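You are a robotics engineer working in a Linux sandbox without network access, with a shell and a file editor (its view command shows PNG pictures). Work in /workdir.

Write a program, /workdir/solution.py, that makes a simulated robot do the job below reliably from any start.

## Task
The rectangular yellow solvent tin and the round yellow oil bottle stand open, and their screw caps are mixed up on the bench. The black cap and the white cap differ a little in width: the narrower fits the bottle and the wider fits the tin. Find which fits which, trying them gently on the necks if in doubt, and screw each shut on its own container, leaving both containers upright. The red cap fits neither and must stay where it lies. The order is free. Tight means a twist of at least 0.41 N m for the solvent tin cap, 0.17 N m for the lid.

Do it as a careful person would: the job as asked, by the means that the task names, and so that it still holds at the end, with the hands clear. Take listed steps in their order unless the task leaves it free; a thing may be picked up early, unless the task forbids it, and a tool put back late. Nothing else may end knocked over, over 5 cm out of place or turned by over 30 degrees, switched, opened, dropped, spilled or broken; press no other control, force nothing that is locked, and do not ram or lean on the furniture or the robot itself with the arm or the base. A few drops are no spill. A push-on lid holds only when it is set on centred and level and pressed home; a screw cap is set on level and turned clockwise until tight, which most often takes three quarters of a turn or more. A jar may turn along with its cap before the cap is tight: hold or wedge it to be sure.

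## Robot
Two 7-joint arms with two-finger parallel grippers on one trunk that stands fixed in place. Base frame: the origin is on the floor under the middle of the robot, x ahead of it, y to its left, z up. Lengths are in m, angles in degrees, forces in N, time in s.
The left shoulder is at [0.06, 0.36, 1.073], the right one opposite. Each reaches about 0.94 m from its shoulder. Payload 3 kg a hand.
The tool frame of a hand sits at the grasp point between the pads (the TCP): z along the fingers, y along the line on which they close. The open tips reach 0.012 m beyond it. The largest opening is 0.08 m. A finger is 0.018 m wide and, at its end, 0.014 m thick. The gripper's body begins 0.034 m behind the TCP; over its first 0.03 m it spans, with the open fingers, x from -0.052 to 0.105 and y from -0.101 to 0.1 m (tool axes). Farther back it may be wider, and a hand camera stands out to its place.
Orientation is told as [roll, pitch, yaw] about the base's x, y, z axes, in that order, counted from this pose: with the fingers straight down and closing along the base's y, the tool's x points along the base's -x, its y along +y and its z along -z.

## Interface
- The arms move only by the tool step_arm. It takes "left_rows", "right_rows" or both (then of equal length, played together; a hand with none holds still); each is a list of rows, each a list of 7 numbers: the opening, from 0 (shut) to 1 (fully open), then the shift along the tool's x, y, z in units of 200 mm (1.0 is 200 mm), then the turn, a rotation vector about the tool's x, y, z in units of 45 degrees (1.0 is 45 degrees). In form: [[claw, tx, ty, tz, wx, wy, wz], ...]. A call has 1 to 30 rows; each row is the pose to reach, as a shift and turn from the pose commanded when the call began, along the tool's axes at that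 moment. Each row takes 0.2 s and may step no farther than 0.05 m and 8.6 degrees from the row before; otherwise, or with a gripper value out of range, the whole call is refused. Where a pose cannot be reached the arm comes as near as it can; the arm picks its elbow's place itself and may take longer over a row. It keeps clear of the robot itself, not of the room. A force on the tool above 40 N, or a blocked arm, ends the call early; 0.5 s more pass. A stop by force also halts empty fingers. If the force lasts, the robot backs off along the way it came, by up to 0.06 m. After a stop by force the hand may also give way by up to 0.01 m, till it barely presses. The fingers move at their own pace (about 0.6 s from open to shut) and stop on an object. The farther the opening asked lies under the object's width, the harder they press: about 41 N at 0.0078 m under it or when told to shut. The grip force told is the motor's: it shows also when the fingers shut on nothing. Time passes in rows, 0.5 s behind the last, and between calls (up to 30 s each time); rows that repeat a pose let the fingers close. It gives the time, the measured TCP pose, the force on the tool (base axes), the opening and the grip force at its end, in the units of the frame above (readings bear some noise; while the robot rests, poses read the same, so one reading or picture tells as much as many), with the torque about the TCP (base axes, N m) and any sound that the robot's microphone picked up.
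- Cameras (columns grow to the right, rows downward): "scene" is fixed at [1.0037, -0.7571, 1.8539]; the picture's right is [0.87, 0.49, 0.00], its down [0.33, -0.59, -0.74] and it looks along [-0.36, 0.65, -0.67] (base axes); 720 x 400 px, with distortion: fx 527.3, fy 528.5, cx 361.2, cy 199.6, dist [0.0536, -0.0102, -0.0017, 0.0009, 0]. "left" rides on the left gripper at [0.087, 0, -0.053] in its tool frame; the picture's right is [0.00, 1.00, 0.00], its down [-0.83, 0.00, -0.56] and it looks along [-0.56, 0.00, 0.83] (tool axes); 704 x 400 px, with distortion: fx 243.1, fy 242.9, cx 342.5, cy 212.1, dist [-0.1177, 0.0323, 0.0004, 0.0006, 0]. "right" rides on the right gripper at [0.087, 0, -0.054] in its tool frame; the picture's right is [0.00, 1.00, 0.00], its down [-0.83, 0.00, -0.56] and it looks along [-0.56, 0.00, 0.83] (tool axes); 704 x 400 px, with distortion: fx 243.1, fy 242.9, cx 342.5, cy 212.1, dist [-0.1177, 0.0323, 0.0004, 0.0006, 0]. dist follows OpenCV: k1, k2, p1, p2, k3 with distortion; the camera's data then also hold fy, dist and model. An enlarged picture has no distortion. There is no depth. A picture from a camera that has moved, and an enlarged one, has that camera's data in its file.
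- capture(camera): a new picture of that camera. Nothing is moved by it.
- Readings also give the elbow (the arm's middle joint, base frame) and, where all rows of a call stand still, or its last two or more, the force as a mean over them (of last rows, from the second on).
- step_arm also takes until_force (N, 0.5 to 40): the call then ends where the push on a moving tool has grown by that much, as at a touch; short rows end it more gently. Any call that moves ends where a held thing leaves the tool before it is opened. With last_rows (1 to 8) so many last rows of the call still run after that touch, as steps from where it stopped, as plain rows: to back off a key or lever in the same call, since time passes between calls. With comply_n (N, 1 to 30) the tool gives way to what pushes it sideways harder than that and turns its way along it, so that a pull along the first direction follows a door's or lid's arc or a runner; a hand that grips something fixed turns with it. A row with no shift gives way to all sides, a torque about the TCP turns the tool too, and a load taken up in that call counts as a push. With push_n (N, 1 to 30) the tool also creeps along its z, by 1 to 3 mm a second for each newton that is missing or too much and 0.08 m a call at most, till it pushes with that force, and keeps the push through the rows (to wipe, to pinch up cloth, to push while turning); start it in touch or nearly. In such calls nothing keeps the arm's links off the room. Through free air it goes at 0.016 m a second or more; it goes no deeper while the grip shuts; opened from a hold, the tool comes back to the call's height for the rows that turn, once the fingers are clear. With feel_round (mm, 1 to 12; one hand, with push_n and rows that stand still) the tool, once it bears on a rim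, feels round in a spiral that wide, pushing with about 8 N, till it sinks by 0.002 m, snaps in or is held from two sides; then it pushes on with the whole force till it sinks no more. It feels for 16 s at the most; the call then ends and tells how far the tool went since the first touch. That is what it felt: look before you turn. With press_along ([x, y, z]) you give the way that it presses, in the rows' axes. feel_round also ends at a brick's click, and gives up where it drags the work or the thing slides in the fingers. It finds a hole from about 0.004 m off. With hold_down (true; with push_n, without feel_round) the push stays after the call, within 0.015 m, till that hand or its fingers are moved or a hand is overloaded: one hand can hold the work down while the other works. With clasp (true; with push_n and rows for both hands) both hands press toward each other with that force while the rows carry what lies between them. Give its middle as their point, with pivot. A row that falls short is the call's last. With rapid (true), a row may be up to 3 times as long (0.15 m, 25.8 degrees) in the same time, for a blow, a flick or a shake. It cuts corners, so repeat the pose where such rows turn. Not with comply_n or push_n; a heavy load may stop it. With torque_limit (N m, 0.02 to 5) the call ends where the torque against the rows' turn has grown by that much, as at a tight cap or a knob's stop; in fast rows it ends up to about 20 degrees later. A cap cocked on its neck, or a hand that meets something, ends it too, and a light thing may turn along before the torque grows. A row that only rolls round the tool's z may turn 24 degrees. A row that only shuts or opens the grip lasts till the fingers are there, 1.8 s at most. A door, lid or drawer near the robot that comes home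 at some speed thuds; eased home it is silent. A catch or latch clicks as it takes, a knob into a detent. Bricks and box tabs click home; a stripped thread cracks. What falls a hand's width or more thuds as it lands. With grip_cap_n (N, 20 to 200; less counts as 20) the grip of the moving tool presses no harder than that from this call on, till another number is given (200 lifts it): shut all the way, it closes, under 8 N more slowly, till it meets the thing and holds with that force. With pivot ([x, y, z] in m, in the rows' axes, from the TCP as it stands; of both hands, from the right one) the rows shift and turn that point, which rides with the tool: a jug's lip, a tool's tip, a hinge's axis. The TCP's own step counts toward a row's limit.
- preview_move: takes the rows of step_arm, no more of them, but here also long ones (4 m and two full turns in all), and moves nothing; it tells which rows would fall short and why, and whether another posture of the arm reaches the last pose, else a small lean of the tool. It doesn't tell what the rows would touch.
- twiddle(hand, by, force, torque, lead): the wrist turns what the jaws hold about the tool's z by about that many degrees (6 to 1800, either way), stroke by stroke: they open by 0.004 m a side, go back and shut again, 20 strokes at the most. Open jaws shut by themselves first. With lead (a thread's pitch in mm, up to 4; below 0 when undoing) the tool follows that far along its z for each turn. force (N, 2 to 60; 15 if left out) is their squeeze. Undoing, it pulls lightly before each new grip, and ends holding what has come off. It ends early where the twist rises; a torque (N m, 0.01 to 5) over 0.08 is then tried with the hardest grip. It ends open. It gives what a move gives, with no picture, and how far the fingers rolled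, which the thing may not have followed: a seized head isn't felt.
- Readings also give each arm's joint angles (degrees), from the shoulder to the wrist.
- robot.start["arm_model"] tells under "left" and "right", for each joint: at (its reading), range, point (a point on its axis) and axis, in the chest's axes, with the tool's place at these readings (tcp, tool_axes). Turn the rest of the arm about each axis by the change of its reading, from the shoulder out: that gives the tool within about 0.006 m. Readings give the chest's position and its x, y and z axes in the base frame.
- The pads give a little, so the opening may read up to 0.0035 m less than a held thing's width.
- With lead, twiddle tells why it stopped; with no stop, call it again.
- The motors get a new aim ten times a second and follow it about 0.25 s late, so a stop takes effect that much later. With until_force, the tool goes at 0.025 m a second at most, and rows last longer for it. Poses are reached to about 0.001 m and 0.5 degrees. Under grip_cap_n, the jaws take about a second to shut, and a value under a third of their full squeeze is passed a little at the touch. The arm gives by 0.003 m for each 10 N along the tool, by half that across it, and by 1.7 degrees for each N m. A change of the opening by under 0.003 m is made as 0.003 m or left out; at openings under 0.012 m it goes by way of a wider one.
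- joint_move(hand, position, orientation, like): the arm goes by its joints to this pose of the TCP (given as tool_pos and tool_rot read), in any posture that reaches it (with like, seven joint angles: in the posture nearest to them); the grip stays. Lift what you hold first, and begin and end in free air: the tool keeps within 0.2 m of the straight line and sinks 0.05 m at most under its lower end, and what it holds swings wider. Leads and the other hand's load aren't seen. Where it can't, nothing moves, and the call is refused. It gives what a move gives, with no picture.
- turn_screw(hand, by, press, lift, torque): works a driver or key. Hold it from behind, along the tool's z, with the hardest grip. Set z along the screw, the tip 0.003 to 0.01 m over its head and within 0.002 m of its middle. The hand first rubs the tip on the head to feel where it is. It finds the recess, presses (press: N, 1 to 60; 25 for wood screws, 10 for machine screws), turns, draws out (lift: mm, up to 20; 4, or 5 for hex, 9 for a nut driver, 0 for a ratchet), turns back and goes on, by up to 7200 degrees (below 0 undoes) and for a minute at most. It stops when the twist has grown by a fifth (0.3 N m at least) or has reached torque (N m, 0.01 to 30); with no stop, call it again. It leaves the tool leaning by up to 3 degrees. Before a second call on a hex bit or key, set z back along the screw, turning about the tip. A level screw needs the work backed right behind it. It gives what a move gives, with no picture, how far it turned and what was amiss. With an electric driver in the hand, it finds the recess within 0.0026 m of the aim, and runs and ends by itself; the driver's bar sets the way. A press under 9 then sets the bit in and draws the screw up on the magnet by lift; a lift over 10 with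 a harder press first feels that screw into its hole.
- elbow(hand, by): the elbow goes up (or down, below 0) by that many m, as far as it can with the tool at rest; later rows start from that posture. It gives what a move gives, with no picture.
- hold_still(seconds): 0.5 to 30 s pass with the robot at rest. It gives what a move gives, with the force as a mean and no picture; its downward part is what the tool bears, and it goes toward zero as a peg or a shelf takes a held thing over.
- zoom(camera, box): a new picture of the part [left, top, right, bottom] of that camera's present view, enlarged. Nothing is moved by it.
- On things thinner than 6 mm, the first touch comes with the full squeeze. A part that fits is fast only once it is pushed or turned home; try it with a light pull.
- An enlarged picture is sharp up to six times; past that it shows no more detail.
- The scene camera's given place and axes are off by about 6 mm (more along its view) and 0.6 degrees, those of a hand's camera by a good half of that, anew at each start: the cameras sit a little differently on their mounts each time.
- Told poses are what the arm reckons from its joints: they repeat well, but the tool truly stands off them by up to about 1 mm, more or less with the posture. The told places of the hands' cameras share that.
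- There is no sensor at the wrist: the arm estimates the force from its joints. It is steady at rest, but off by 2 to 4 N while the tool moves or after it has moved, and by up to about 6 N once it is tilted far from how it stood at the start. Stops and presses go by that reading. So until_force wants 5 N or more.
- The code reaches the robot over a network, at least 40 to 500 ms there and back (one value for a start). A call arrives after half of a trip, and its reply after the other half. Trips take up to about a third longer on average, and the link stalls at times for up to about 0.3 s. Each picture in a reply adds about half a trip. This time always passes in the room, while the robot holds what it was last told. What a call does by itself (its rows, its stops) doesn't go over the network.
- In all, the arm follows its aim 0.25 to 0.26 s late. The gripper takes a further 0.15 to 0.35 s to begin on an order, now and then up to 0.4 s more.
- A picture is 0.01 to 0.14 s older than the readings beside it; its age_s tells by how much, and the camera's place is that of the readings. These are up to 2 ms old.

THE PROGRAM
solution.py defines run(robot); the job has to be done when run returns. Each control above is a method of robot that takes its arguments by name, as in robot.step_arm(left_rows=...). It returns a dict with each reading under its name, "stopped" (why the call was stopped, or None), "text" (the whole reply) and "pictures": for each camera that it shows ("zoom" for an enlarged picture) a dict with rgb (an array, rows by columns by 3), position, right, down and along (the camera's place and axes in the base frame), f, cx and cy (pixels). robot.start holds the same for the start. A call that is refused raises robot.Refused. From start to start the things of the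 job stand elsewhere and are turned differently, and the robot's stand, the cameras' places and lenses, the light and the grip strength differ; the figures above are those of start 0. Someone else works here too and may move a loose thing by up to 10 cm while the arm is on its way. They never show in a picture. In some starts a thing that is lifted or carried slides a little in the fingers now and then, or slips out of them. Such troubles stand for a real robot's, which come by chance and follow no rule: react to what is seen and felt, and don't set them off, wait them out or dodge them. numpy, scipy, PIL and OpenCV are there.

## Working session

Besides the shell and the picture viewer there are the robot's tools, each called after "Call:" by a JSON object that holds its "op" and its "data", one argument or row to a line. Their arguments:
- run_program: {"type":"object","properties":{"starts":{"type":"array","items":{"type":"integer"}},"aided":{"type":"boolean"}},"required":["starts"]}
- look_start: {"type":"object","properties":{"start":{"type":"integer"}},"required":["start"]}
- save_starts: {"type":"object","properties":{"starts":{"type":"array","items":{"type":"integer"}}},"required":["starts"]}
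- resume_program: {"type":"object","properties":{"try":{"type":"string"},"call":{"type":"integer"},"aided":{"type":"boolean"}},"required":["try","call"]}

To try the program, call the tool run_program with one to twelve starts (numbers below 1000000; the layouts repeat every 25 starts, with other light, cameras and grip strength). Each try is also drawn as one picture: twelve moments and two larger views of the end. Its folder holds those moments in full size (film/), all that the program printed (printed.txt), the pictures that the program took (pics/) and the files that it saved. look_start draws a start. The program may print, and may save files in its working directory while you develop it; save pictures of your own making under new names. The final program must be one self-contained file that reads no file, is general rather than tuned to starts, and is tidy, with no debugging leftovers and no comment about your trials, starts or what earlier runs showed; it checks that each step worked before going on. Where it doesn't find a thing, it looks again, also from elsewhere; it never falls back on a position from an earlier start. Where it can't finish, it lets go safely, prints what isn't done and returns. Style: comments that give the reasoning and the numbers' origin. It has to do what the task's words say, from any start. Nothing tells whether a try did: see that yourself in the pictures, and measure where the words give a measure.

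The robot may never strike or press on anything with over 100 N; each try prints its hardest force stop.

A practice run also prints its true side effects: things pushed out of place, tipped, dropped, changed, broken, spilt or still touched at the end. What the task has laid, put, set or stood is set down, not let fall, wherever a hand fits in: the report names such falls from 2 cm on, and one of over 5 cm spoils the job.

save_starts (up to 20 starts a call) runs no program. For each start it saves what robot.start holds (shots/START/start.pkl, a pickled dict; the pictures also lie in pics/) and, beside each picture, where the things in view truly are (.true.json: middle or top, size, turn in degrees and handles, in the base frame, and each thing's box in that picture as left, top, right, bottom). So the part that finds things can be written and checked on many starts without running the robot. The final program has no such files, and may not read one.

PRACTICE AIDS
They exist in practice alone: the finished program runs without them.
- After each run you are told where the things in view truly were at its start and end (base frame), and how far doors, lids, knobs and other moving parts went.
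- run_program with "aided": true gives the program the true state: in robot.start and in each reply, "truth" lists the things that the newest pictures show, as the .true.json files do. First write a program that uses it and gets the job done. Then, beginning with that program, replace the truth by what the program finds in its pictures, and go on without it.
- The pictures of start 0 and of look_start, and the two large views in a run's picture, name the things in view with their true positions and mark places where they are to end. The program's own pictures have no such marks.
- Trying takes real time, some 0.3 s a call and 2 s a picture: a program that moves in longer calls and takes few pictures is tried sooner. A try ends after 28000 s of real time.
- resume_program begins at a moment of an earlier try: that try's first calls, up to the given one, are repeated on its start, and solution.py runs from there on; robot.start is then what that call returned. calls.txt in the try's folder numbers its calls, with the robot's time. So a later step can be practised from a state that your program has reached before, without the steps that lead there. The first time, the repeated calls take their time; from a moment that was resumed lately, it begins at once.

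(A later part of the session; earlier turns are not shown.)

```bash
cd /workdir; cat src/c_plan.py
```

```text
# ------------------------------------------------------------------- the robot
SIDE = {'left': 1, 'right': -1}
OTHER = {'left': 'right', 'right': 'left'}
UPPER_ARM, FOREARM = 0.3266, 0.3928     # shoulder to elbow to wrist, from the arm's model
WRIST_BACK, WRIST_OUT = 0.207, 0.088    # the wrist lies behind the TCP and towards the elbow
STRETCH = 0.71                          # just short of their sum, the straight arm

# A hand's pose. With pitch 0 the fingers point down; with more they lean towards
# the heading `yaw`. The camera rides on the side opposite to that heading.
Pose = namedtuple('Pose', 'x y z yaw pitch', defaults=(0.0,))

OPEN, AJAR = 0.08, 0.054                # finger openings: for a container's body, for a cap or neck
CLEAR = 1.075                           # nothing on the bench's front strip is this high
PINCH_Z = {'tin': 1.046, 'bottle': 1.007, 'white': 0.875, 'black': 0.875}   # fingertips 2 to 3 mm off what is below
TIN_BODY_Z = 1.021                      # the hand then just clears the tin's cap
# The holding hand comes in almost level, camera down. At this pitch and these heights
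# its camera clears the bench and its back clears the fingers that turn the cap.
HOLD_PITCH = 70.0
HOLD_Z = {'tin': 0.975, 'bottle': 0.953}
HOLD_BACK = {'tin': 0.036, 'bottle': 0.004}     # grip this far short of the container's middle
SWING = 30.0                            # the turning fingers have this much room either way
SEAT_Z = {'tin': 1.0526, 'bottle': 1.0144}      # TCP when a cap has sunk to the start of the thread
SIGHT = 0.055                           # from this high over a neck a held cap does not hide it


def shoulder(hand):
    return np.array([0.06, 0.36 * SIDE[hand], 1.073])


def tool_axes(yaw, pitch):
    """Rotation matrices (columns: the tool's x, y, z) for a yaw and pitch."""
    lean = np.radians(pitch)[..., None]
    y = heading(np.asarray(yaw) + 90.0)
    z = np.sin(lean) * heading(yaw) - np.cos(lean) * np.array([0, 0, 1.0])
    return np.stack([np.cross(y, z), y, z], -1)


@lru_cache(None)
def hand_points(opening):
    """Points on the outline of a hand, in its tool frame."""
    half = opening / 2
    fingers = [(x, s * (half + out), z) for x in (-0.009, 0.009) for s in (-1, 1)
               for out, z in ((0.0, 0.012), (0.014, 0.012), (0.026, -0.022))]
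    body = [(s * x, y, z) for s in (-1, 1) for y in np.linspace(-0.104, 0.104, 9)
            for x, z in ((0.018, -0.034), (0.026, -0.06), (0.03, -0.1))]
    back = list(product([-0.052], (-0.016, 0.016), (-0.048, -0.084)))
    camera = list(product((0.075, 0.111), (-0.018, 0.018), (-0.047, -0.083)))
    return np.array(fingers + body + back + camera)


@lru_cache(4096)
def clear_height(pitch):
    return round(CLEAR + 0.01 - float((hand_points(OPEN) @ tool_axes(0.0, pitch)[2]).min()), 3)


def hover(pose):
    """The pose straight above, with the whole hand clear of everything on the bench."""
    return pose._replace(z=clear_height(pose.pitch))


def backed(pose, by):
    """The pose shifted towards the side of its camera."""
    x, y, _ = np.array(pose[:3]) - by * heading(pose.yaw)
    return pose._replace(x=x, y=y)


def lookout(pose):
    """From here the camera sees what lies at the pose; a leaning hand is partly righted about its wrist."""
    above = hover(pose._replace(pitch=0.6 * pose.pitch))
    swing = WRIST_BACK * (np.sin(np.radians(pose.pitch)) - np.sin(np.radians(above.pitch)))
    return backed(above, swing)._replace(z=above.z + 0.04)


def standoff(turn):
    """From here the turning hand watches the neck while the holding hand comes down."""
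    return backed(turn._replace(z=1.15, yaw=np.copysign(90, turn.yaw)), 0.15)


def between(way, step, turn):
    """The poses along straight lines through the given ones, this finely spaced."""
    way = np.array(way, float)
    poses = [way[:1]]
    for a, b in zip(way, way[1:]):
        n = max(1, int(np.ceil(max(np.linalg.norm(b[:3] - a[:3]) / step, np.linalg.norm(b[3:] - a[3:]) / turn))))
        poses.append(np.linspace(a, b, n + 1)[1:])
    return np.concatenate(poses)


def unit(vectors):
    return vectors / np.linalg.norm(vectors, axis=-1, keepdims=True)


def dot(a, b):
    return (a * b).sum(-1, keepdims=True)


def arm_balls(hand, poses, opening):
    """Balls (x, y, z, r) that fill the hand and forearm in these poses, and the reach to spare.

    The arm keeps its elbow up, in the upright plane through shoulder and wrist.
    """
    tcp, axes = poses[:, :3], tool_axes(poses[:, 3], poses[:, 4])
    z = axes[:, :, 2]
    forearm = unit(tcp - shoulder(hand))
    for _ in range(3):
        wrist = tcp - WRIST_BACK * z - WRIST_OUT * unit(forearm - dot(forearm, z) * z)
        span = np.linalg.norm(wrist - shoulder(hand), axis=1, keepdims=True)
        ahead = (wrist - shoulder(hand)) / span
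        up = unit([0, 0, 1] - ahead[:, 2:] * ahead)
        # The forearm's axis passes 0.0825 above the elbow joint, which dips it by 0.21 rad more.
        dip = np.arccos(np.minimum((span ** 2 + FOREARM ** 2 - UPPER_ARM ** 2) / (2 * span * FOREARM), 1)) + 0.21
        forearm = np.cos(dip) * ahead - np.sin(dip) * up
    inward = SIDE[hand] * unit(np.cross(z, forearm))     # the wrist's housing stands out to this side
    links = [(tcp - back * z, 0.048) for back in (0.14, 0.19, 0.24)]
    links += [(wrist - back * forearm + out * inward, r) for back, out, r in (
        (0, 0, 0.058), (0, 0.075, 0.058), (0.08, 0.085, 0.045), (0.16, 0.06, 0.05),
        (0.22, 0, 0.06), (0.3, 0, 0.06))]
    points = tcp[:, None] + hand_points(opening) @ axes.transpose(0, 2, 1)
    balls = [np.c_[points.reshape(-1, 3), np.zeros(points.size // 3)]]
    balls += [np.c_[centres, np.full(len(centres), r)] for centres, r in links]

    # The last joint has -119 to 209 degrees; the wrist must not come near straight.
    roll = SIDE[hand] * (np.degrees(np.arctan2(ahead[:, 1], ahead[:, 0])) - poses[:, 3])
    if roll.min() < -95 or roll.max() > 188 or dot(forearm, z).max() > 0.92:
        return np.concatenate(balls), -1.0
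    return np.concatenate(balls), STRETCH - span.max()


# -------------------------------------------------------------------- planning
# For the room that a motion needs, everything is a set of upright columns (x, y, z, r):
# z is the top of a standing thing, and the underside of a moving one.
TIGHT, ROOMY = 0.007, 0.03      # less room than the first is refused, more than the second is not sought
# Things are carried just off the bench, so that one that slips cannot fall far. Only where there is no
# way round do they go over the caps, with room to slide down the whole depth of the grip.
LOW, HIGH = 0.015, 0.042
PATIENCE = 150                  # s of computing after which the best plan so far is taken

Sweep = namedtuple('Sweep', 'hand way opening')         # a hand going through some poses
Haul = namedtuple('Haul', 'name way')                   # a thing going through some (x, y, z, yaw)
Grasp = namedtuple('Grasp', 'cost hand pose opening')
Shift = namedtuple('Shift', 'cost thing goal grasp way')
Closing = namedtuple('Closing', 'cost thing hand yaw grasp')    # the hand that turns, the other's yaw


def footprint(name):
    """Discs (along, across, r) that cover a thing's outline."""
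    if name == 'tin':
        return [(a, 0, 0.0305) for a in (-0.025, 0, 0.025)] + list(product((-0.0455, 0.0455), (-0.0205, 0.0205), [0.011]))
    return [(0, 0, {'bottle': BOTTLE_RADIUS, 'red': RED_RADIUS}.get(name, CAP_RADIUS['tin']))]


def placed(name, places):
    """The footprint's columns at each (x, y, z, yaw)."""
    ahead, aside = heading(places[:, 3]), heading(places[:, 3] + 90)
    return np.concatenate([np.c_[places[:, :3] + along * ahead + across * aside, np.full(len(places), r)]
                           for along, across, r in footprint(name)])


@lru_cache(4096)
def standing(thing):
    """The columns of a thing on the bench (a container: with its cap), or of a hand at rest."""
    if isinstance(thing, Sweep):
        balls, _ = arm_balls(thing.hand, np.array(thing.way), thing.opening)
        return balls + np.outer(balls[:, 3], [0, 0, 1, 0]) + [0, 0, 0, 0.008]
    top = {'tin': TIN_PLATE + 0.002, 'bottle': 0.985, 'red': RED_TOP}.get(thing.name, CAP_TOP + 0.001)
    body = placed(thing.name, np.array([[thing.x, thing.y, top, thing.yaw]]))
    if thing.name in CONTAINERS:
        return np.vstack([body, [*axis_of(thing, RIM[thing.name] + 0.007), 0.017]])
    return body


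@lru_cache(2048)
def moving(motion):
    """The columns that a motion passes through, and the room that the arm's reach leaves it."""
    if isinstance(motion, Haul):
        return placed(motion.name, between(motion.way, 0.015, 10)), ROOMY
    balls, spare = arm_balls(motion.hand, between(motion.way, 0.03, 12), motion.opening)
    balls[:, 2] -= balls[:, 3]
    return balls[balls[:, 2] < 1.2], 3 * spare if balls[:, 2].min() > BENCH + 0.001 else -1.0


@lru_cache(1 << 19)
def gap(motion, obstacle):
    a, b = moving(motion)[0], standing(obstacle)
    a = a[a[:, 2] < b[:, 2].max() + ROOMY, None]
    beside = np.hypot(a[..., 0] - b[:, 0], a[..., 1] - b[:, 1]) - a[..., 3] - b[:, 3]
    return float(np.maximum(beside, a[..., 2] - b[:, 2]).min(initial=ROOMY))


def price(room):
    """What scant room costs; one shift of a thing costs about 1."""
    return np.inf if room < TIGHT else 0.6 * max((ROOMY - room) / (ROOMY - TIGHT), 0) ** 2


def distance(a, b):
    return float(np.hypot(a.x - b.x, a.y - b.y))


def astray(thing, home):
    """Is a container too far from where it belongs? The job allows 5 cm and 30 degrees."""
    return distance(thing, home) > 0.035 or abs(wrap(thing.yaw - home.yaw)) > 20


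def carried(pose, thing, place):
    """The pose of a hand that holds a thing, once the thing is at this (x, y, yaw) instead."""
    x, y, yaw = place
    turn = wrap(yaw - thing.yaw)
    arm = Rotation.from_euler('z', turn, degrees=True).apply([pose.x - thing.x, pose.y - thing.y, 0])
    return pose._replace(x=x + arm[0], y=y + arm[1], yaw=pose.yaw + turn)


def stance(thing, hand, yaw):
    """Poses of the holding hand and of the turning one, whose camera stays on the side away from it."""
    hold = Pose(*([thing.x, thing.y, HOLD_Z[thing.name]] - HOLD_BACK[thing.name] * heading(yaw)), yaw, HOLD_PITCH)
    return hold, Pose(*axis_of(thing, SEAT_Z[thing.name]), yaw - 180 * SIDE[hand])


def besides(world, name):
    return [thing for thing in world.values() if thing.name != name]


def total(steps):
    return sum(step.cost for step in steps)


def is_low(step):
    return isinstance(step, Closing) or step.way[0].z - step.grasp.pose.z < HIGH - 0.001


def spread(options):
    """Options next to each other in a ranking tend to fail alike, so ever more of them are skipped."""
    return [options[i * i] for i in range(20) if i * i < len(options)]


class Planner:
    """Finds which things to shift so that a container can be closed, and how to put them back.

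    A world is a dict of the things on the bench, by name.
    """

    def __init__(self, bare, edge, caps, homes, failures):
        self.edge = edge        # x of the bench's front edge
        self.caps = caps        # the cap's colour for each container
        self.homes = homes      # where the containers belong
        self.failures = failures    # (hand, pose) of steps that went wrong
        self.free = ndimage.distance_transform_edt(bare | (GRID_X < edge + 0.01)) * CELL
        self.fixed_room = lru_cache(None)(self.fixed_room)
        self.deadline = time.process_time() + PATIENCE

    def fixed_room(self, motion):
        """Room against reach, the bench's edge and all that is not bare wood, taken as high as the jar."""
        columns, spare = moving(motion)
        cell = [(columns[:, 0] - GRID_X[0, 0]) / CELL, (columns[:, 1] - GRID_Y[0, 0]) / CELL]
        beside = ndimage.map_coordinates(self.free, cell, order=0, mode='nearest') - columns[:, 3]
        if isinstance(motion, Haul):
            spare = columns[:, 0].min() - self.edge - 0.012     # it would still stand if it slipped there
        return float(min(spare, np.maximum(beside, columns[:, 2] - JAR_TOP).min()))

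    def room(self, motion, obstacles):
        room = self.fixed_room(motion)
        for obstacle in obstacles:
            if room < TIGHT:
                break
            room = min(room, gap(motion, obstacle))
        return room

    def shunned(self, hand, pose):
        """What has gone wrong twice is not tried in the same way again."""
        return sum(hand == who and np.all(np.abs(np.subtract(pose, where)) < [0.015, 0.015, 0.015, 10, 5])
                   for who, where in self.failures) > 1

    def fits(self, world, goal):
        stand = Haul(goal.name, ((goal.x, goal.y, BENCH, goal.yaw),))
        columns, _ = moving(stand)
        return min(self.room(stand, besides(world, goal.name)),
                   (columns[:, 0] - columns[:, 3]).min() - self.edge) > 2 * TIGHT

    def grasps(self, world, thing, hands, pitches):
        """The ways to take a thing from above, cheapest first. A leaning hand reaches farther."""
        found = []
        for hand, pitch in product(hands, pitches):
            pinch = Pose(*axis_of(thing, PINCH_Z[thing.name] + (0.002 if pitch else 0)), 0, pitch)
            if thing.name != 'tin':
                poses = [(0.0, pinch._replace(yaw=yaw), AJAR) for yaw in range(-195, 196, 15)]
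            else:
                # The neck is off centre: the tin hangs level from it only if the fingers close lengthwise.
                poses = [(0.3, pinch._replace(yaw=thing.yaw + turn), AJAR) for turn in (-270, -90, 90, 270)]
                body = Pose(thing.x, thing.y, TIN_BODY_Z + (0.006 if pitch else 0), 0, pitch)
                poses += [(0.0, body._replace(yaw=thing.yaw + turn), OPEN) for turn in (-360, -180, 0, 180, 360)
                          if abs(pitch) <= 20 or pitch == (35 if turn % 360 == 0 else -35)]
            for cost, pose, opening in poses:
                cost += price(self.room(Sweep(hand, (hover(pose), pose), opening), besides(world, thing.name)))
                if cost < np.inf and not self.shunned(hand, pose):
                    found.append(Grasp(cost + 0.007 * abs(pitch) + 0.0002 * abs(pose.yaw), hand, pose, opening))
        return sorted(found)

    def closing(self, world, name):
        """The cheapest way to close this container where it stands, or None."""
        thing, others, found = world[name], besides(world, name), []
        for hand, side in SIDE.items():
            # The holding hand has to point across the robot's middle, else its wrist is at its limits.
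            for across in [side * thing.yaw % 180] if name == 'tin' else (60, 75, 90):
                if not 52 <= across <= 100:
                    continue
                hold, turn = stance(thing, hand, side * across)
                low = turn._replace(z=turn.z - 0.003)
                turning = Sweep(hand, (turn._replace(z=RIM[name] + SIGHT + 0.01), low._replace(yaw=turn.yaw + SWING),
                                       low._replace(yaw=turn.yaw - SWING)), AJAR)
                cost = 0.005 * abs(across - 75) + price(self.room(turning, others))
                if cost < np.inf:
                    cost += price(self.room(Sweep(OTHER[hand], (hover(hold), hold), OPEN), others))
                if cost == np.inf or self.shunned(hand, turn):
                    continue
                if self.caps[name] not in world:
                    found.append(Closing(cost, thing, hand, side * across, None))
                    continue
                for grasp in self.grasps(world, world[self.caps[name]], [hand], [0]):
                    fetch = standoff(turn), lookout(grasp.pose), hover(turn), hover(grasp.pose), grasp.pose
                    if gap(Sweep(hand, fetch, AJAR), Sweep(OTHER[hand], (hold,), OPEN)) > 2 * TIGHT:
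                        found.append(Closing(cost + grasp.cost, thing, hand, side * across, grasp))
                        break
        return min(found, key=lambda closing: closing.cost, default=None)

    def hauls(self, world, thing, goal):
        """(cost, way) for carrying a thing: straight, or along a lane of the bench, turning on any one leg."""
        start, end = (thing.x, thing.y), (goal.x, goal.y)
        first, last = thing.yaw, thing.yaw + wrap(goal.yaw - thing.yaw)
        lanes = [round(self.edge + x, 3) for x in (0.03, 0.06, 0.12, 0.16, 0.19, 0.22)]
        corners = {(start, end)} | {((x, a), (x, b)) for x in lanes
                                    for a, b in combinations_with_replacement((thing.y, goal.y), 2)}
        ends = [Haul(thing.name, ((*xy, BENCH + LOW, yaw),)) for xy, yaw in ((start, first), (end, last))]
        measures = [self.fixed_room] + [partial(gap, obstacle=other) for other in besides(world, thing.name)]
        found = []
        for lift, (a, b), yaws in product((LOW, HIGH), corners, {(first, first), (first, last), (last, last)}):
            way = tuple((*xy, BENCH + lift, yaw) for xy, yaw in zip((start, a, b, end), (first, *yaws, last)))
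            room = ROOMY
            for measure in measures:
                # Where it stands tight at either end, it has only to get no nearer on the way.
                during = measure(Haul(thing.name, way))
                room = min(room, during if during < min(map(measure, ends)) - 0.002 else max(during, 2 * TIGHT))
                if room < TIGHT:
                    break
            else:
                length = np.linalg.norm(np.diff([start, a, b, end], axis=0), axis=1).sum()
                found.append((length + price(room) + (2.0 if lift == HIGH else 0), way))
        found.sort()
        return [haul for lift in (LOW, HIGH) for haul in spread([h for h in found if h[1][0][2] == BENCH + lift])[:3]]

    def shift(self, world, goal):
        """A cheap way to bring a thing to its goal, or None."""
        thing, others = world[goal.name], besides(world, goal.name)

        def landing(grasp):
            down = carried(grasp.pose, thing, goal[1:])
            return price(self.room(Sweep(grasp.hand, (hover(down), down), grasp.opening), others))

        grasps = self.grasps(world, thing, SIDE, (0, 20, -20, 35, -35, 45, -45))
        grasps = sorted((grasp.cost + landing(grasp), grasp) for grasp in grasps)
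        grasps = [(cost, grasp) for cost, grasp in grasps[:8] if cost < np.inf]
        for haul_cost, places in self.hauls(world, thing, goal) if grasps else ():
            for cost, grasp in grasps:
                way = tuple(carried(grasp.pose._replace(z=grasp.pose.z + z - BENCH), thing, (x, y, yaw))
                            for x, y, z, yaw in between(places, 0.05, 15))
                if self.room(Sweep(grasp.hand, way, grasp.opening), others) >= TIGHT:
                    return Shift(1 + self.detour(thing, goal) + haul_cost + cost, thing, goal, grasp, way)
        return None

    def detour(self, thing, goal):
        """The later shifts that this one makes needful (1) or needless (-1)."""
        home = self.homes.get(thing.name)
        return int(astray(goal, home)) - int(astray(thing, home)) if home else 0

    def bother(self, thing, goal):
        return self.detour(thing, goal) + distance(thing, goal) + 0.001 * abs(wrap(goal.yaw - thing.yaw))

    def places(self, thing, width, step, yaws):
        """A lattice over the bench's front strip, handiest places first. The tin may turn to these yaws."""
        xs = (np.round(self.edge, 2) + np.arange(0.04, 0.24, step)).round(3)
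        ys = np.arange(-width, width + 0.001, 1.25 * step).round(3)
        yaws = [thing.yaw + wrap(yaw - thing.yaw, 180) for yaw in yaws] if thing.name == 'tin' else [0]
        goals = [Thing(thing.name, x, y, round(wrap(yaw), 1)) for x, y, yaw in product(xs, ys, yaws)]
        return sorted(goals, key=lambda goal: self.bother(thing, goal))

    def parkings(self, world, name):
        thing, home = world[name], self.homes.get(name)
        goals = ([home] if home and astray(thing, home) else []) + self.places(thing, 0.5, 0.04, (thing.yaw, 90))
        return (goal for goal in goals if goal == home and self.vacant(world, goal) or self.fits(world, goal))

    @staticmethod
    def vacant(world, goal):
        """A container's own place need only be free; it has stood there before."""
        stand = Haul(goal.name, ((goal.x, goal.y, BENCH, goal.yaw),))
        return all(gap(stand, thing) > TIGHT for thing in besides(world, goal.name))

    def outcome(self, world, station, blockers):
        """The closing at a station once the blockers are out of the way, or None."""
        final = {name: thing for name, thing in world.items() if name not in blockers}
        if station != world[station.name] and not self.fits(final, station):
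            return None
        return self.closing({**final, station.name: station}, station.name)

    def arrange(self, world, station, blockers):
        """The shifts that move the blockers aside and the container to its station, then the closing."""
        if not blockers and station == world[station.name]:
            return [self.outcome(world, station, ())]
        for name in blockers + (station.name,) * (station != world[station.name]):
            rest = tuple(other for other in blockers if other != name)
            goals = self.parkings(world, name) if name in blockers else filter(partial(self.fits, world), [station])
            helpful = ((self.outcome({**world, name: goal}, station, rest), goal) for goal in goals)
            helpful = ((closing.cost + self.bother(world[name], goal), goal) for closing, goal in helpful if closing)
            for _, goal in spread(sorted(islice(helpful, 26))):
                shift = self.shift(world, goal)
                steps = shift and self.arrange({**world, name: goal}, station, rest)
                if steps:
                    return [shift] + steps
        return None

    def openings(self, world, names, shifts):
        """Some plans that close one of these containers after this many shifts, cheapest first."""
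        options = []
        for name in names:
            thing = world[name]
            movable = [other for other in world if other not in (name, 'red')]
            stations = self.places(thing, 0.25, 0.02, (60, 75, 90, 105, 120)) if shifts else []
            own = []
            for station, blockers in chain(product([thing], combinations(movable, shifts)),
                                           product(stations, combinations(movable, max(shifts - 1, 0)))):
                closing = self.outcome(world, station, blockers)
                if closing:
                    own.append((closing.cost + self.bother(thing, station), station, blockers))
            plans = (self.arrange(world, station, blockers) for _, station, blockers in spread(sorted(own)))
            options += islice(filter(None, plans), 3)
        return sorted(options, key=total)

    def after(self, world, steps):
        """The world once these steps are done."""
        world = dict(world)
        for step in steps:
            if isinstance(step, Shift):
                world[step.goal.name] = step.goal
            else:
                world.pop(self.caps[step.thing.name], None)
        return world

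    def plan(self, world, names):
        """Steps that close these containers and put both back, and how much of that they leave undone."""
        if not names:
            steps = self.put_back(world)
            return steps or [], int(steps is None)
        best, whole = ([], len(names) + 1), 0
        for shifts in range(5):
            for steps in self.openings(world, names, shifts):
                rest, undone = self.plan(self.after(world, steps), [n for n in names if n != steps[-1].thing.name])
                best = min(best, (steps + rest, undone), key=lambda plan: (plan[1], total(plan[0])))
                whole += not undone
                if whole > len(names) and all(map(is_low, best[0])) or whole > 4 or time.process_time() > self.deadline:
                    return best
            if whole and all(map(is_low, best[0])):
                break
        return best

    def put_back(self, world, spare=1):
        """Shifts that bring the containers home, with at most `spare` stops on the way; or None."""
        away = [name for name in CONTAINERS if astray(world[name], self.homes[name])]
        if not away:
            return []
        direct = [home._replace(x=home.x + dx, y=home.y + dy) for dx, dy in ((0, 0), (-0.02, 0), (0, 0.02), (0, -0.02))
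                  for home in map(self.homes.get, away)]
        direct = [(goal, spare) for goal in direct
                  if self.fits(world, goal) or goal == self.homes[goal.name] and self.vacant(world, goal)]
        stops = ((goal, spare - 1) for name in CONTAINERS if spare for goal in list(self.parkings(world, name))[::5])
        found = []
        for goal, left in chain(direct, stops):
            shift = self.shift(world, goal)
            steps = shift and self.put_back({**world, goal.name: goal}, left)
            if steps is not None:
                found.append([shift] + steps)
                if all(map(is_low, found[-1])) or len(found) > 8:
                    break
        return min(found, key=total, default=None)
```

```bash
cd /workdir; cat src/d_hands.py
```

```text
# ---------------------------------------------------------------------- moving
HOME = {hand: Pose(0.48, 0.45 * side, 1.2, 0.0) for hand, side in SIDE.items()}
# Plain rows between the upright and the holding posture pass a singular shoulder, so that
# change is made by the joints, clear of the bench. These joint angles keep the elbow up.
READY = {hand: Pose(0.5, 0.27 * side, 1.25, -75.0 * side, HOLD_PITCH) for hand, side in SIDE.items()}
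UPRIGHT_JOINTS = [0, -10, 0, 110, 0, 80, 0]
HOLDING_JOINTS = [17, 35, 4, 98, 98, 48, -135]
LEVEL = np.diag([-1.0, 1.0, -1.0])      # the tool's axes at roll = pitch = yaw = 0


class Hands:
    """The robot's two hands and their cameras, in base coordinates."""

    def __init__(self, robot):
        self.robot = robot
        self.readings = robot.start
        self.opening = dict.fromkeys(SIDE, OPEN)
        self.before_grip = dict(self.opening)
        self.last_yaw = dict.fromkeys(SIDE, 0.0)
        self.wood = dict.fromkeys(SIDE)                         # the wood's colour in each camera
        self.misfit = {hand: np.zeros(3) for hand in SIDE}      # told less true camera place, tool axes
        self.first = {hand: (*self.frame(hand), Picture(robot.start['pictures'][hand])) for hand in SIDE}

    def read(self, hand, what):
        return np.array(self.readings[f'{hand}_{what}'])

    def frame(self, hand):
        turn = Rotation.from_euler('xyz', self.read(hand, 'tool_rot'), degrees=True)
        return self.read(hand, 'tool_pos'), turn.as_matrix() @ LEVEL

    def pose(self, hand):
        position, axes = self.frame(hand)
        yaw = self.last_yaw[hand] + wrap(np.degrees(np.arctan2(-axes[0, 1], axes[1, 1])) - self.last_yaw[hand])
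        return Pose(*position, yaw, np.degrees(np.arctan2(axes[:, 2] @ heading(yaw), -axes[2, 2])))

    def play(self, rows, **options):
        """One call of step_arm; a row is a shift (m) and a turn (degrees) in the tool's axes."""
        count = max(map(len, rows.values()))
        for hand, own in rows.items():
            own = np.array(own)[np.minimum(np.arange(count), len(own) - 1)]
            options[hand + '_rows'] = np.c_[np.full(count, self.opening[hand] / OPEN), own[:, :3] / 0.2, own[:, 3:] / 45].tolist()
        self.readings = self.robot.step_arm(**options)
        for hand in rows:
            self.last_yaw[hand] = self.pose(hand).yaw
        return self.readings['stopped']

    def follow(self, ways, step=0.04, turn=7.5, **options):
        """Lead each hand through its poses. Gives the reason if the motion was stopped."""
        poses = {hand: between([self.pose(hand), *way], step, turn)[1:] for hand, way in ways.items()}
        for start in range(0, max(map(len, poses.values())), 22):       # 22 rows turn by under half a turn
            rows = {}
            for hand, own in poses.items():
                part = own[min(start, len(own) - 1):start + 22]
                position, axes = self.frame(hand)
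                turns = Rotation.from_matrix(axes.T @ tool_axes(part[:, 3], part[:, 4])).as_rotvec(degrees=True)
                rows[hand] = np.c_[(part[:, :3] - position) @ axes, turns]
            stopped = self.play(rows, **options)
            if stopped:
                return stopped
        return None

    def go(self, hand, *way, **options):
        """As follow, where anything but arriving is trouble."""
        stopped = self.follow({hand: way}, **options)
        if stopped:
            raise Trouble(f'the {hand} hand was stopped: {stopped}')
        if np.linalg.norm(self.read(hand, 'tool_pos') - way[-1][:3]) > 0.006:
            raise Trouble(f'the {hand} hand fell short')

    def settle(self, hand, pose):
        """Every move ends up to 0.5 mm off; small further ones take out what matters of that."""
        for _ in range(4):
            now = self.pose(hand)
            if np.hypot(now.x - pose.x, now.y - pose.y) < 0.0003 and abs(now.z - pose.z) < 0.0007:
                break
            self.go(hand, pose, step=0.01)

    def rise(self, hand):
        """Straight up, till the hand is over everything."""
        now = self.pose(hand)
        if now.z < hover(now).z - 0.003:
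            self.follow({hand: [hover(now)]}, step=0.025)

    def travel(self, hand, pose):
        self.rise(hand)
        self.go(hand, pose, step=0.03 if self.opening[hand] == 0 else 0.04)

    def lower(self, hand, pose):
        """Down among the things, slowly, stopping at anything unforeseen."""
        self.go(hand, pose, step=0.01, until_force=14)

    def touch(self, hand, pose):
        """Down till the hand's load meets something, or to the pose. Gives the height reached.

        The force reading wanders by a few N, so a stop counts only when a second one confirms it.
        """
        height = np.inf
        while self.follow({hand: [pose]}, step=0.002, until_force=6) and self.holds(hand):
            before, height = height, self.pose(hand).z
            if height > before - 0.001:
                break
        return self.pose(hand).z

    def grip(self, hand, least, most, force=200):
        """Shut the fingers on something of about this width, and give the width."""
        self.before_grip[hand], self.opening[hand] = max(self.opening[hand], AJAR), 0.0
        self.play({hand: np.zeros((4, 6))}, grip_cap_n=force)
        width = float(self.read(hand, 'opening'))
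        if not least <= width <= most:
            raise Trouble(f'the {hand} hand shut to {width * 1000:.0f} mm, not on what it was meant to take')
        return width

    def twist(self, hand):
        """The twist between a turning hand and the one that holds against it; both feel it."""
        holder = OTHER[hand]
        lever = self.read(holder, 'tool_pos') - self.read(hand, 'tool_pos')
        held = self.read(holder, 'wrist_torque') + np.cross(lever, self.read(holder, 'ft_force'))
        return (self.read(hand, 'wrist_torque')[2] - held[2]) / 2

    def tug(self, hand):
        """The force between the hands with which a held thing resists a pull of 3 mm upwards."""
        def pull():
            return (self.read(OTHER[hand], 'ft_force')[2] - self.read(hand, 'ft_force')[2]) / 2

        pose, before = self.pose(hand), pull()
        self.follow({hand: [pose._replace(z=pose.z + 0.004)]}, step=0.001)
        force = pull(), before, self.pose(hand).z - pose.z
        self.follow({hand: [pose]}, step=0.002)
        return force

    def roll(self, hand, angle, **options):
        """Turn the hand clockwise about its own axis."""
        angles = np.linspace(0, angle, int(np.ceil(abs(angle) / 5)) + 1)[1:]
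        self.play({hand: np.outer(angles, [0, 0, 0, 0, 0, 1])}, **options)

    def holds(self, hand):
        return self.opening[hand] == 0 and self.read(hand, 'opening') > 0.015

    def release(self, hand, opening=None):
        """Open the fingers, as far as they were before the grip unless told otherwise."""
        if self.opening[hand] == 0:
            self.opening[hand] = opening or self.before_grip[hand]
            self.play({hand: np.zeros((4, 6))})

    def change_posture(self, hand, pose, joints):
        turn = Rotation.from_matrix(tool_axes(pose.yaw, pose.pitch) @ LEVEL).as_euler('xyz', degrees=True)
        self.readings = self.robot.joint_move(hand=hand, position=list(pose[:3]), orientation=turn.tolist(), like=joints)
        self.last_yaw[hand] = pose.yaw

    def go_home(self):
        """Let go and withdraw. The turning hand leaves first, as it stands over the holding one."""
        for hand in sorted(SIDE, key=lambda hand: self.pose(hand).pitch):
            self.release(hand)
            self.rise(hand)
            self.opening[hand] = OPEN
            if self.pose(hand).pitch > HOLD_PITCH - 10:
                self.follow({hand: [READY[hand]]})
                self.change_posture(hand, HOME[hand], UPRIGHT_JOINTS)
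            elif distance(self.pose(hand), HOME[hand]) > 0.01:
                self.follow({hand: [HOME[hand]]})
            if abs(self.read(hand, 'joint angles')[0]) > 50:    # the shoulder has wound round in its singular place
                self.change_posture(hand, HOME[hand], UPRIGHT_JOINTS)

    def corrected(self, hand, data):
        return dict(data, position=data['position'] - self.frame(hand)[1] @ self.misfit[hand])

    def view(self, hand):
        view = View(self.corrected(hand, self.robot.capture(camera=hand)['pictures'][hand]), self.wood[hand])
        self.wood[hand] = view.wood
        return view

    def zoom(self, hand, point, radius):
        """An enlarged picture of this much round a point; the camera sits on the hand as it did at the start."""
        (position, axes), (first_position, first_axes, first) = self.frame(hand), self.first[hand]
        point = first_position + first_axes @ (axes.T @ (point - position) + self.misfit[hand])
        size = np.array(first.rgb.shape[1::-1])
        half = np.clip(first.focal[1] * radius / np.linalg.norm(point - first.origin), 34, 100)     # 34: six times
        reach = half * size / size[1]
        middle = np.clip(first.pixels(point), reach, size - reach)
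        box = [int(v) for v in (*(middle - reach), *(middle + reach))]
        return Picture(self.corrected(hand, self.robot.zoom(camera=hand, box=box)['pictures']['zoom']))
```

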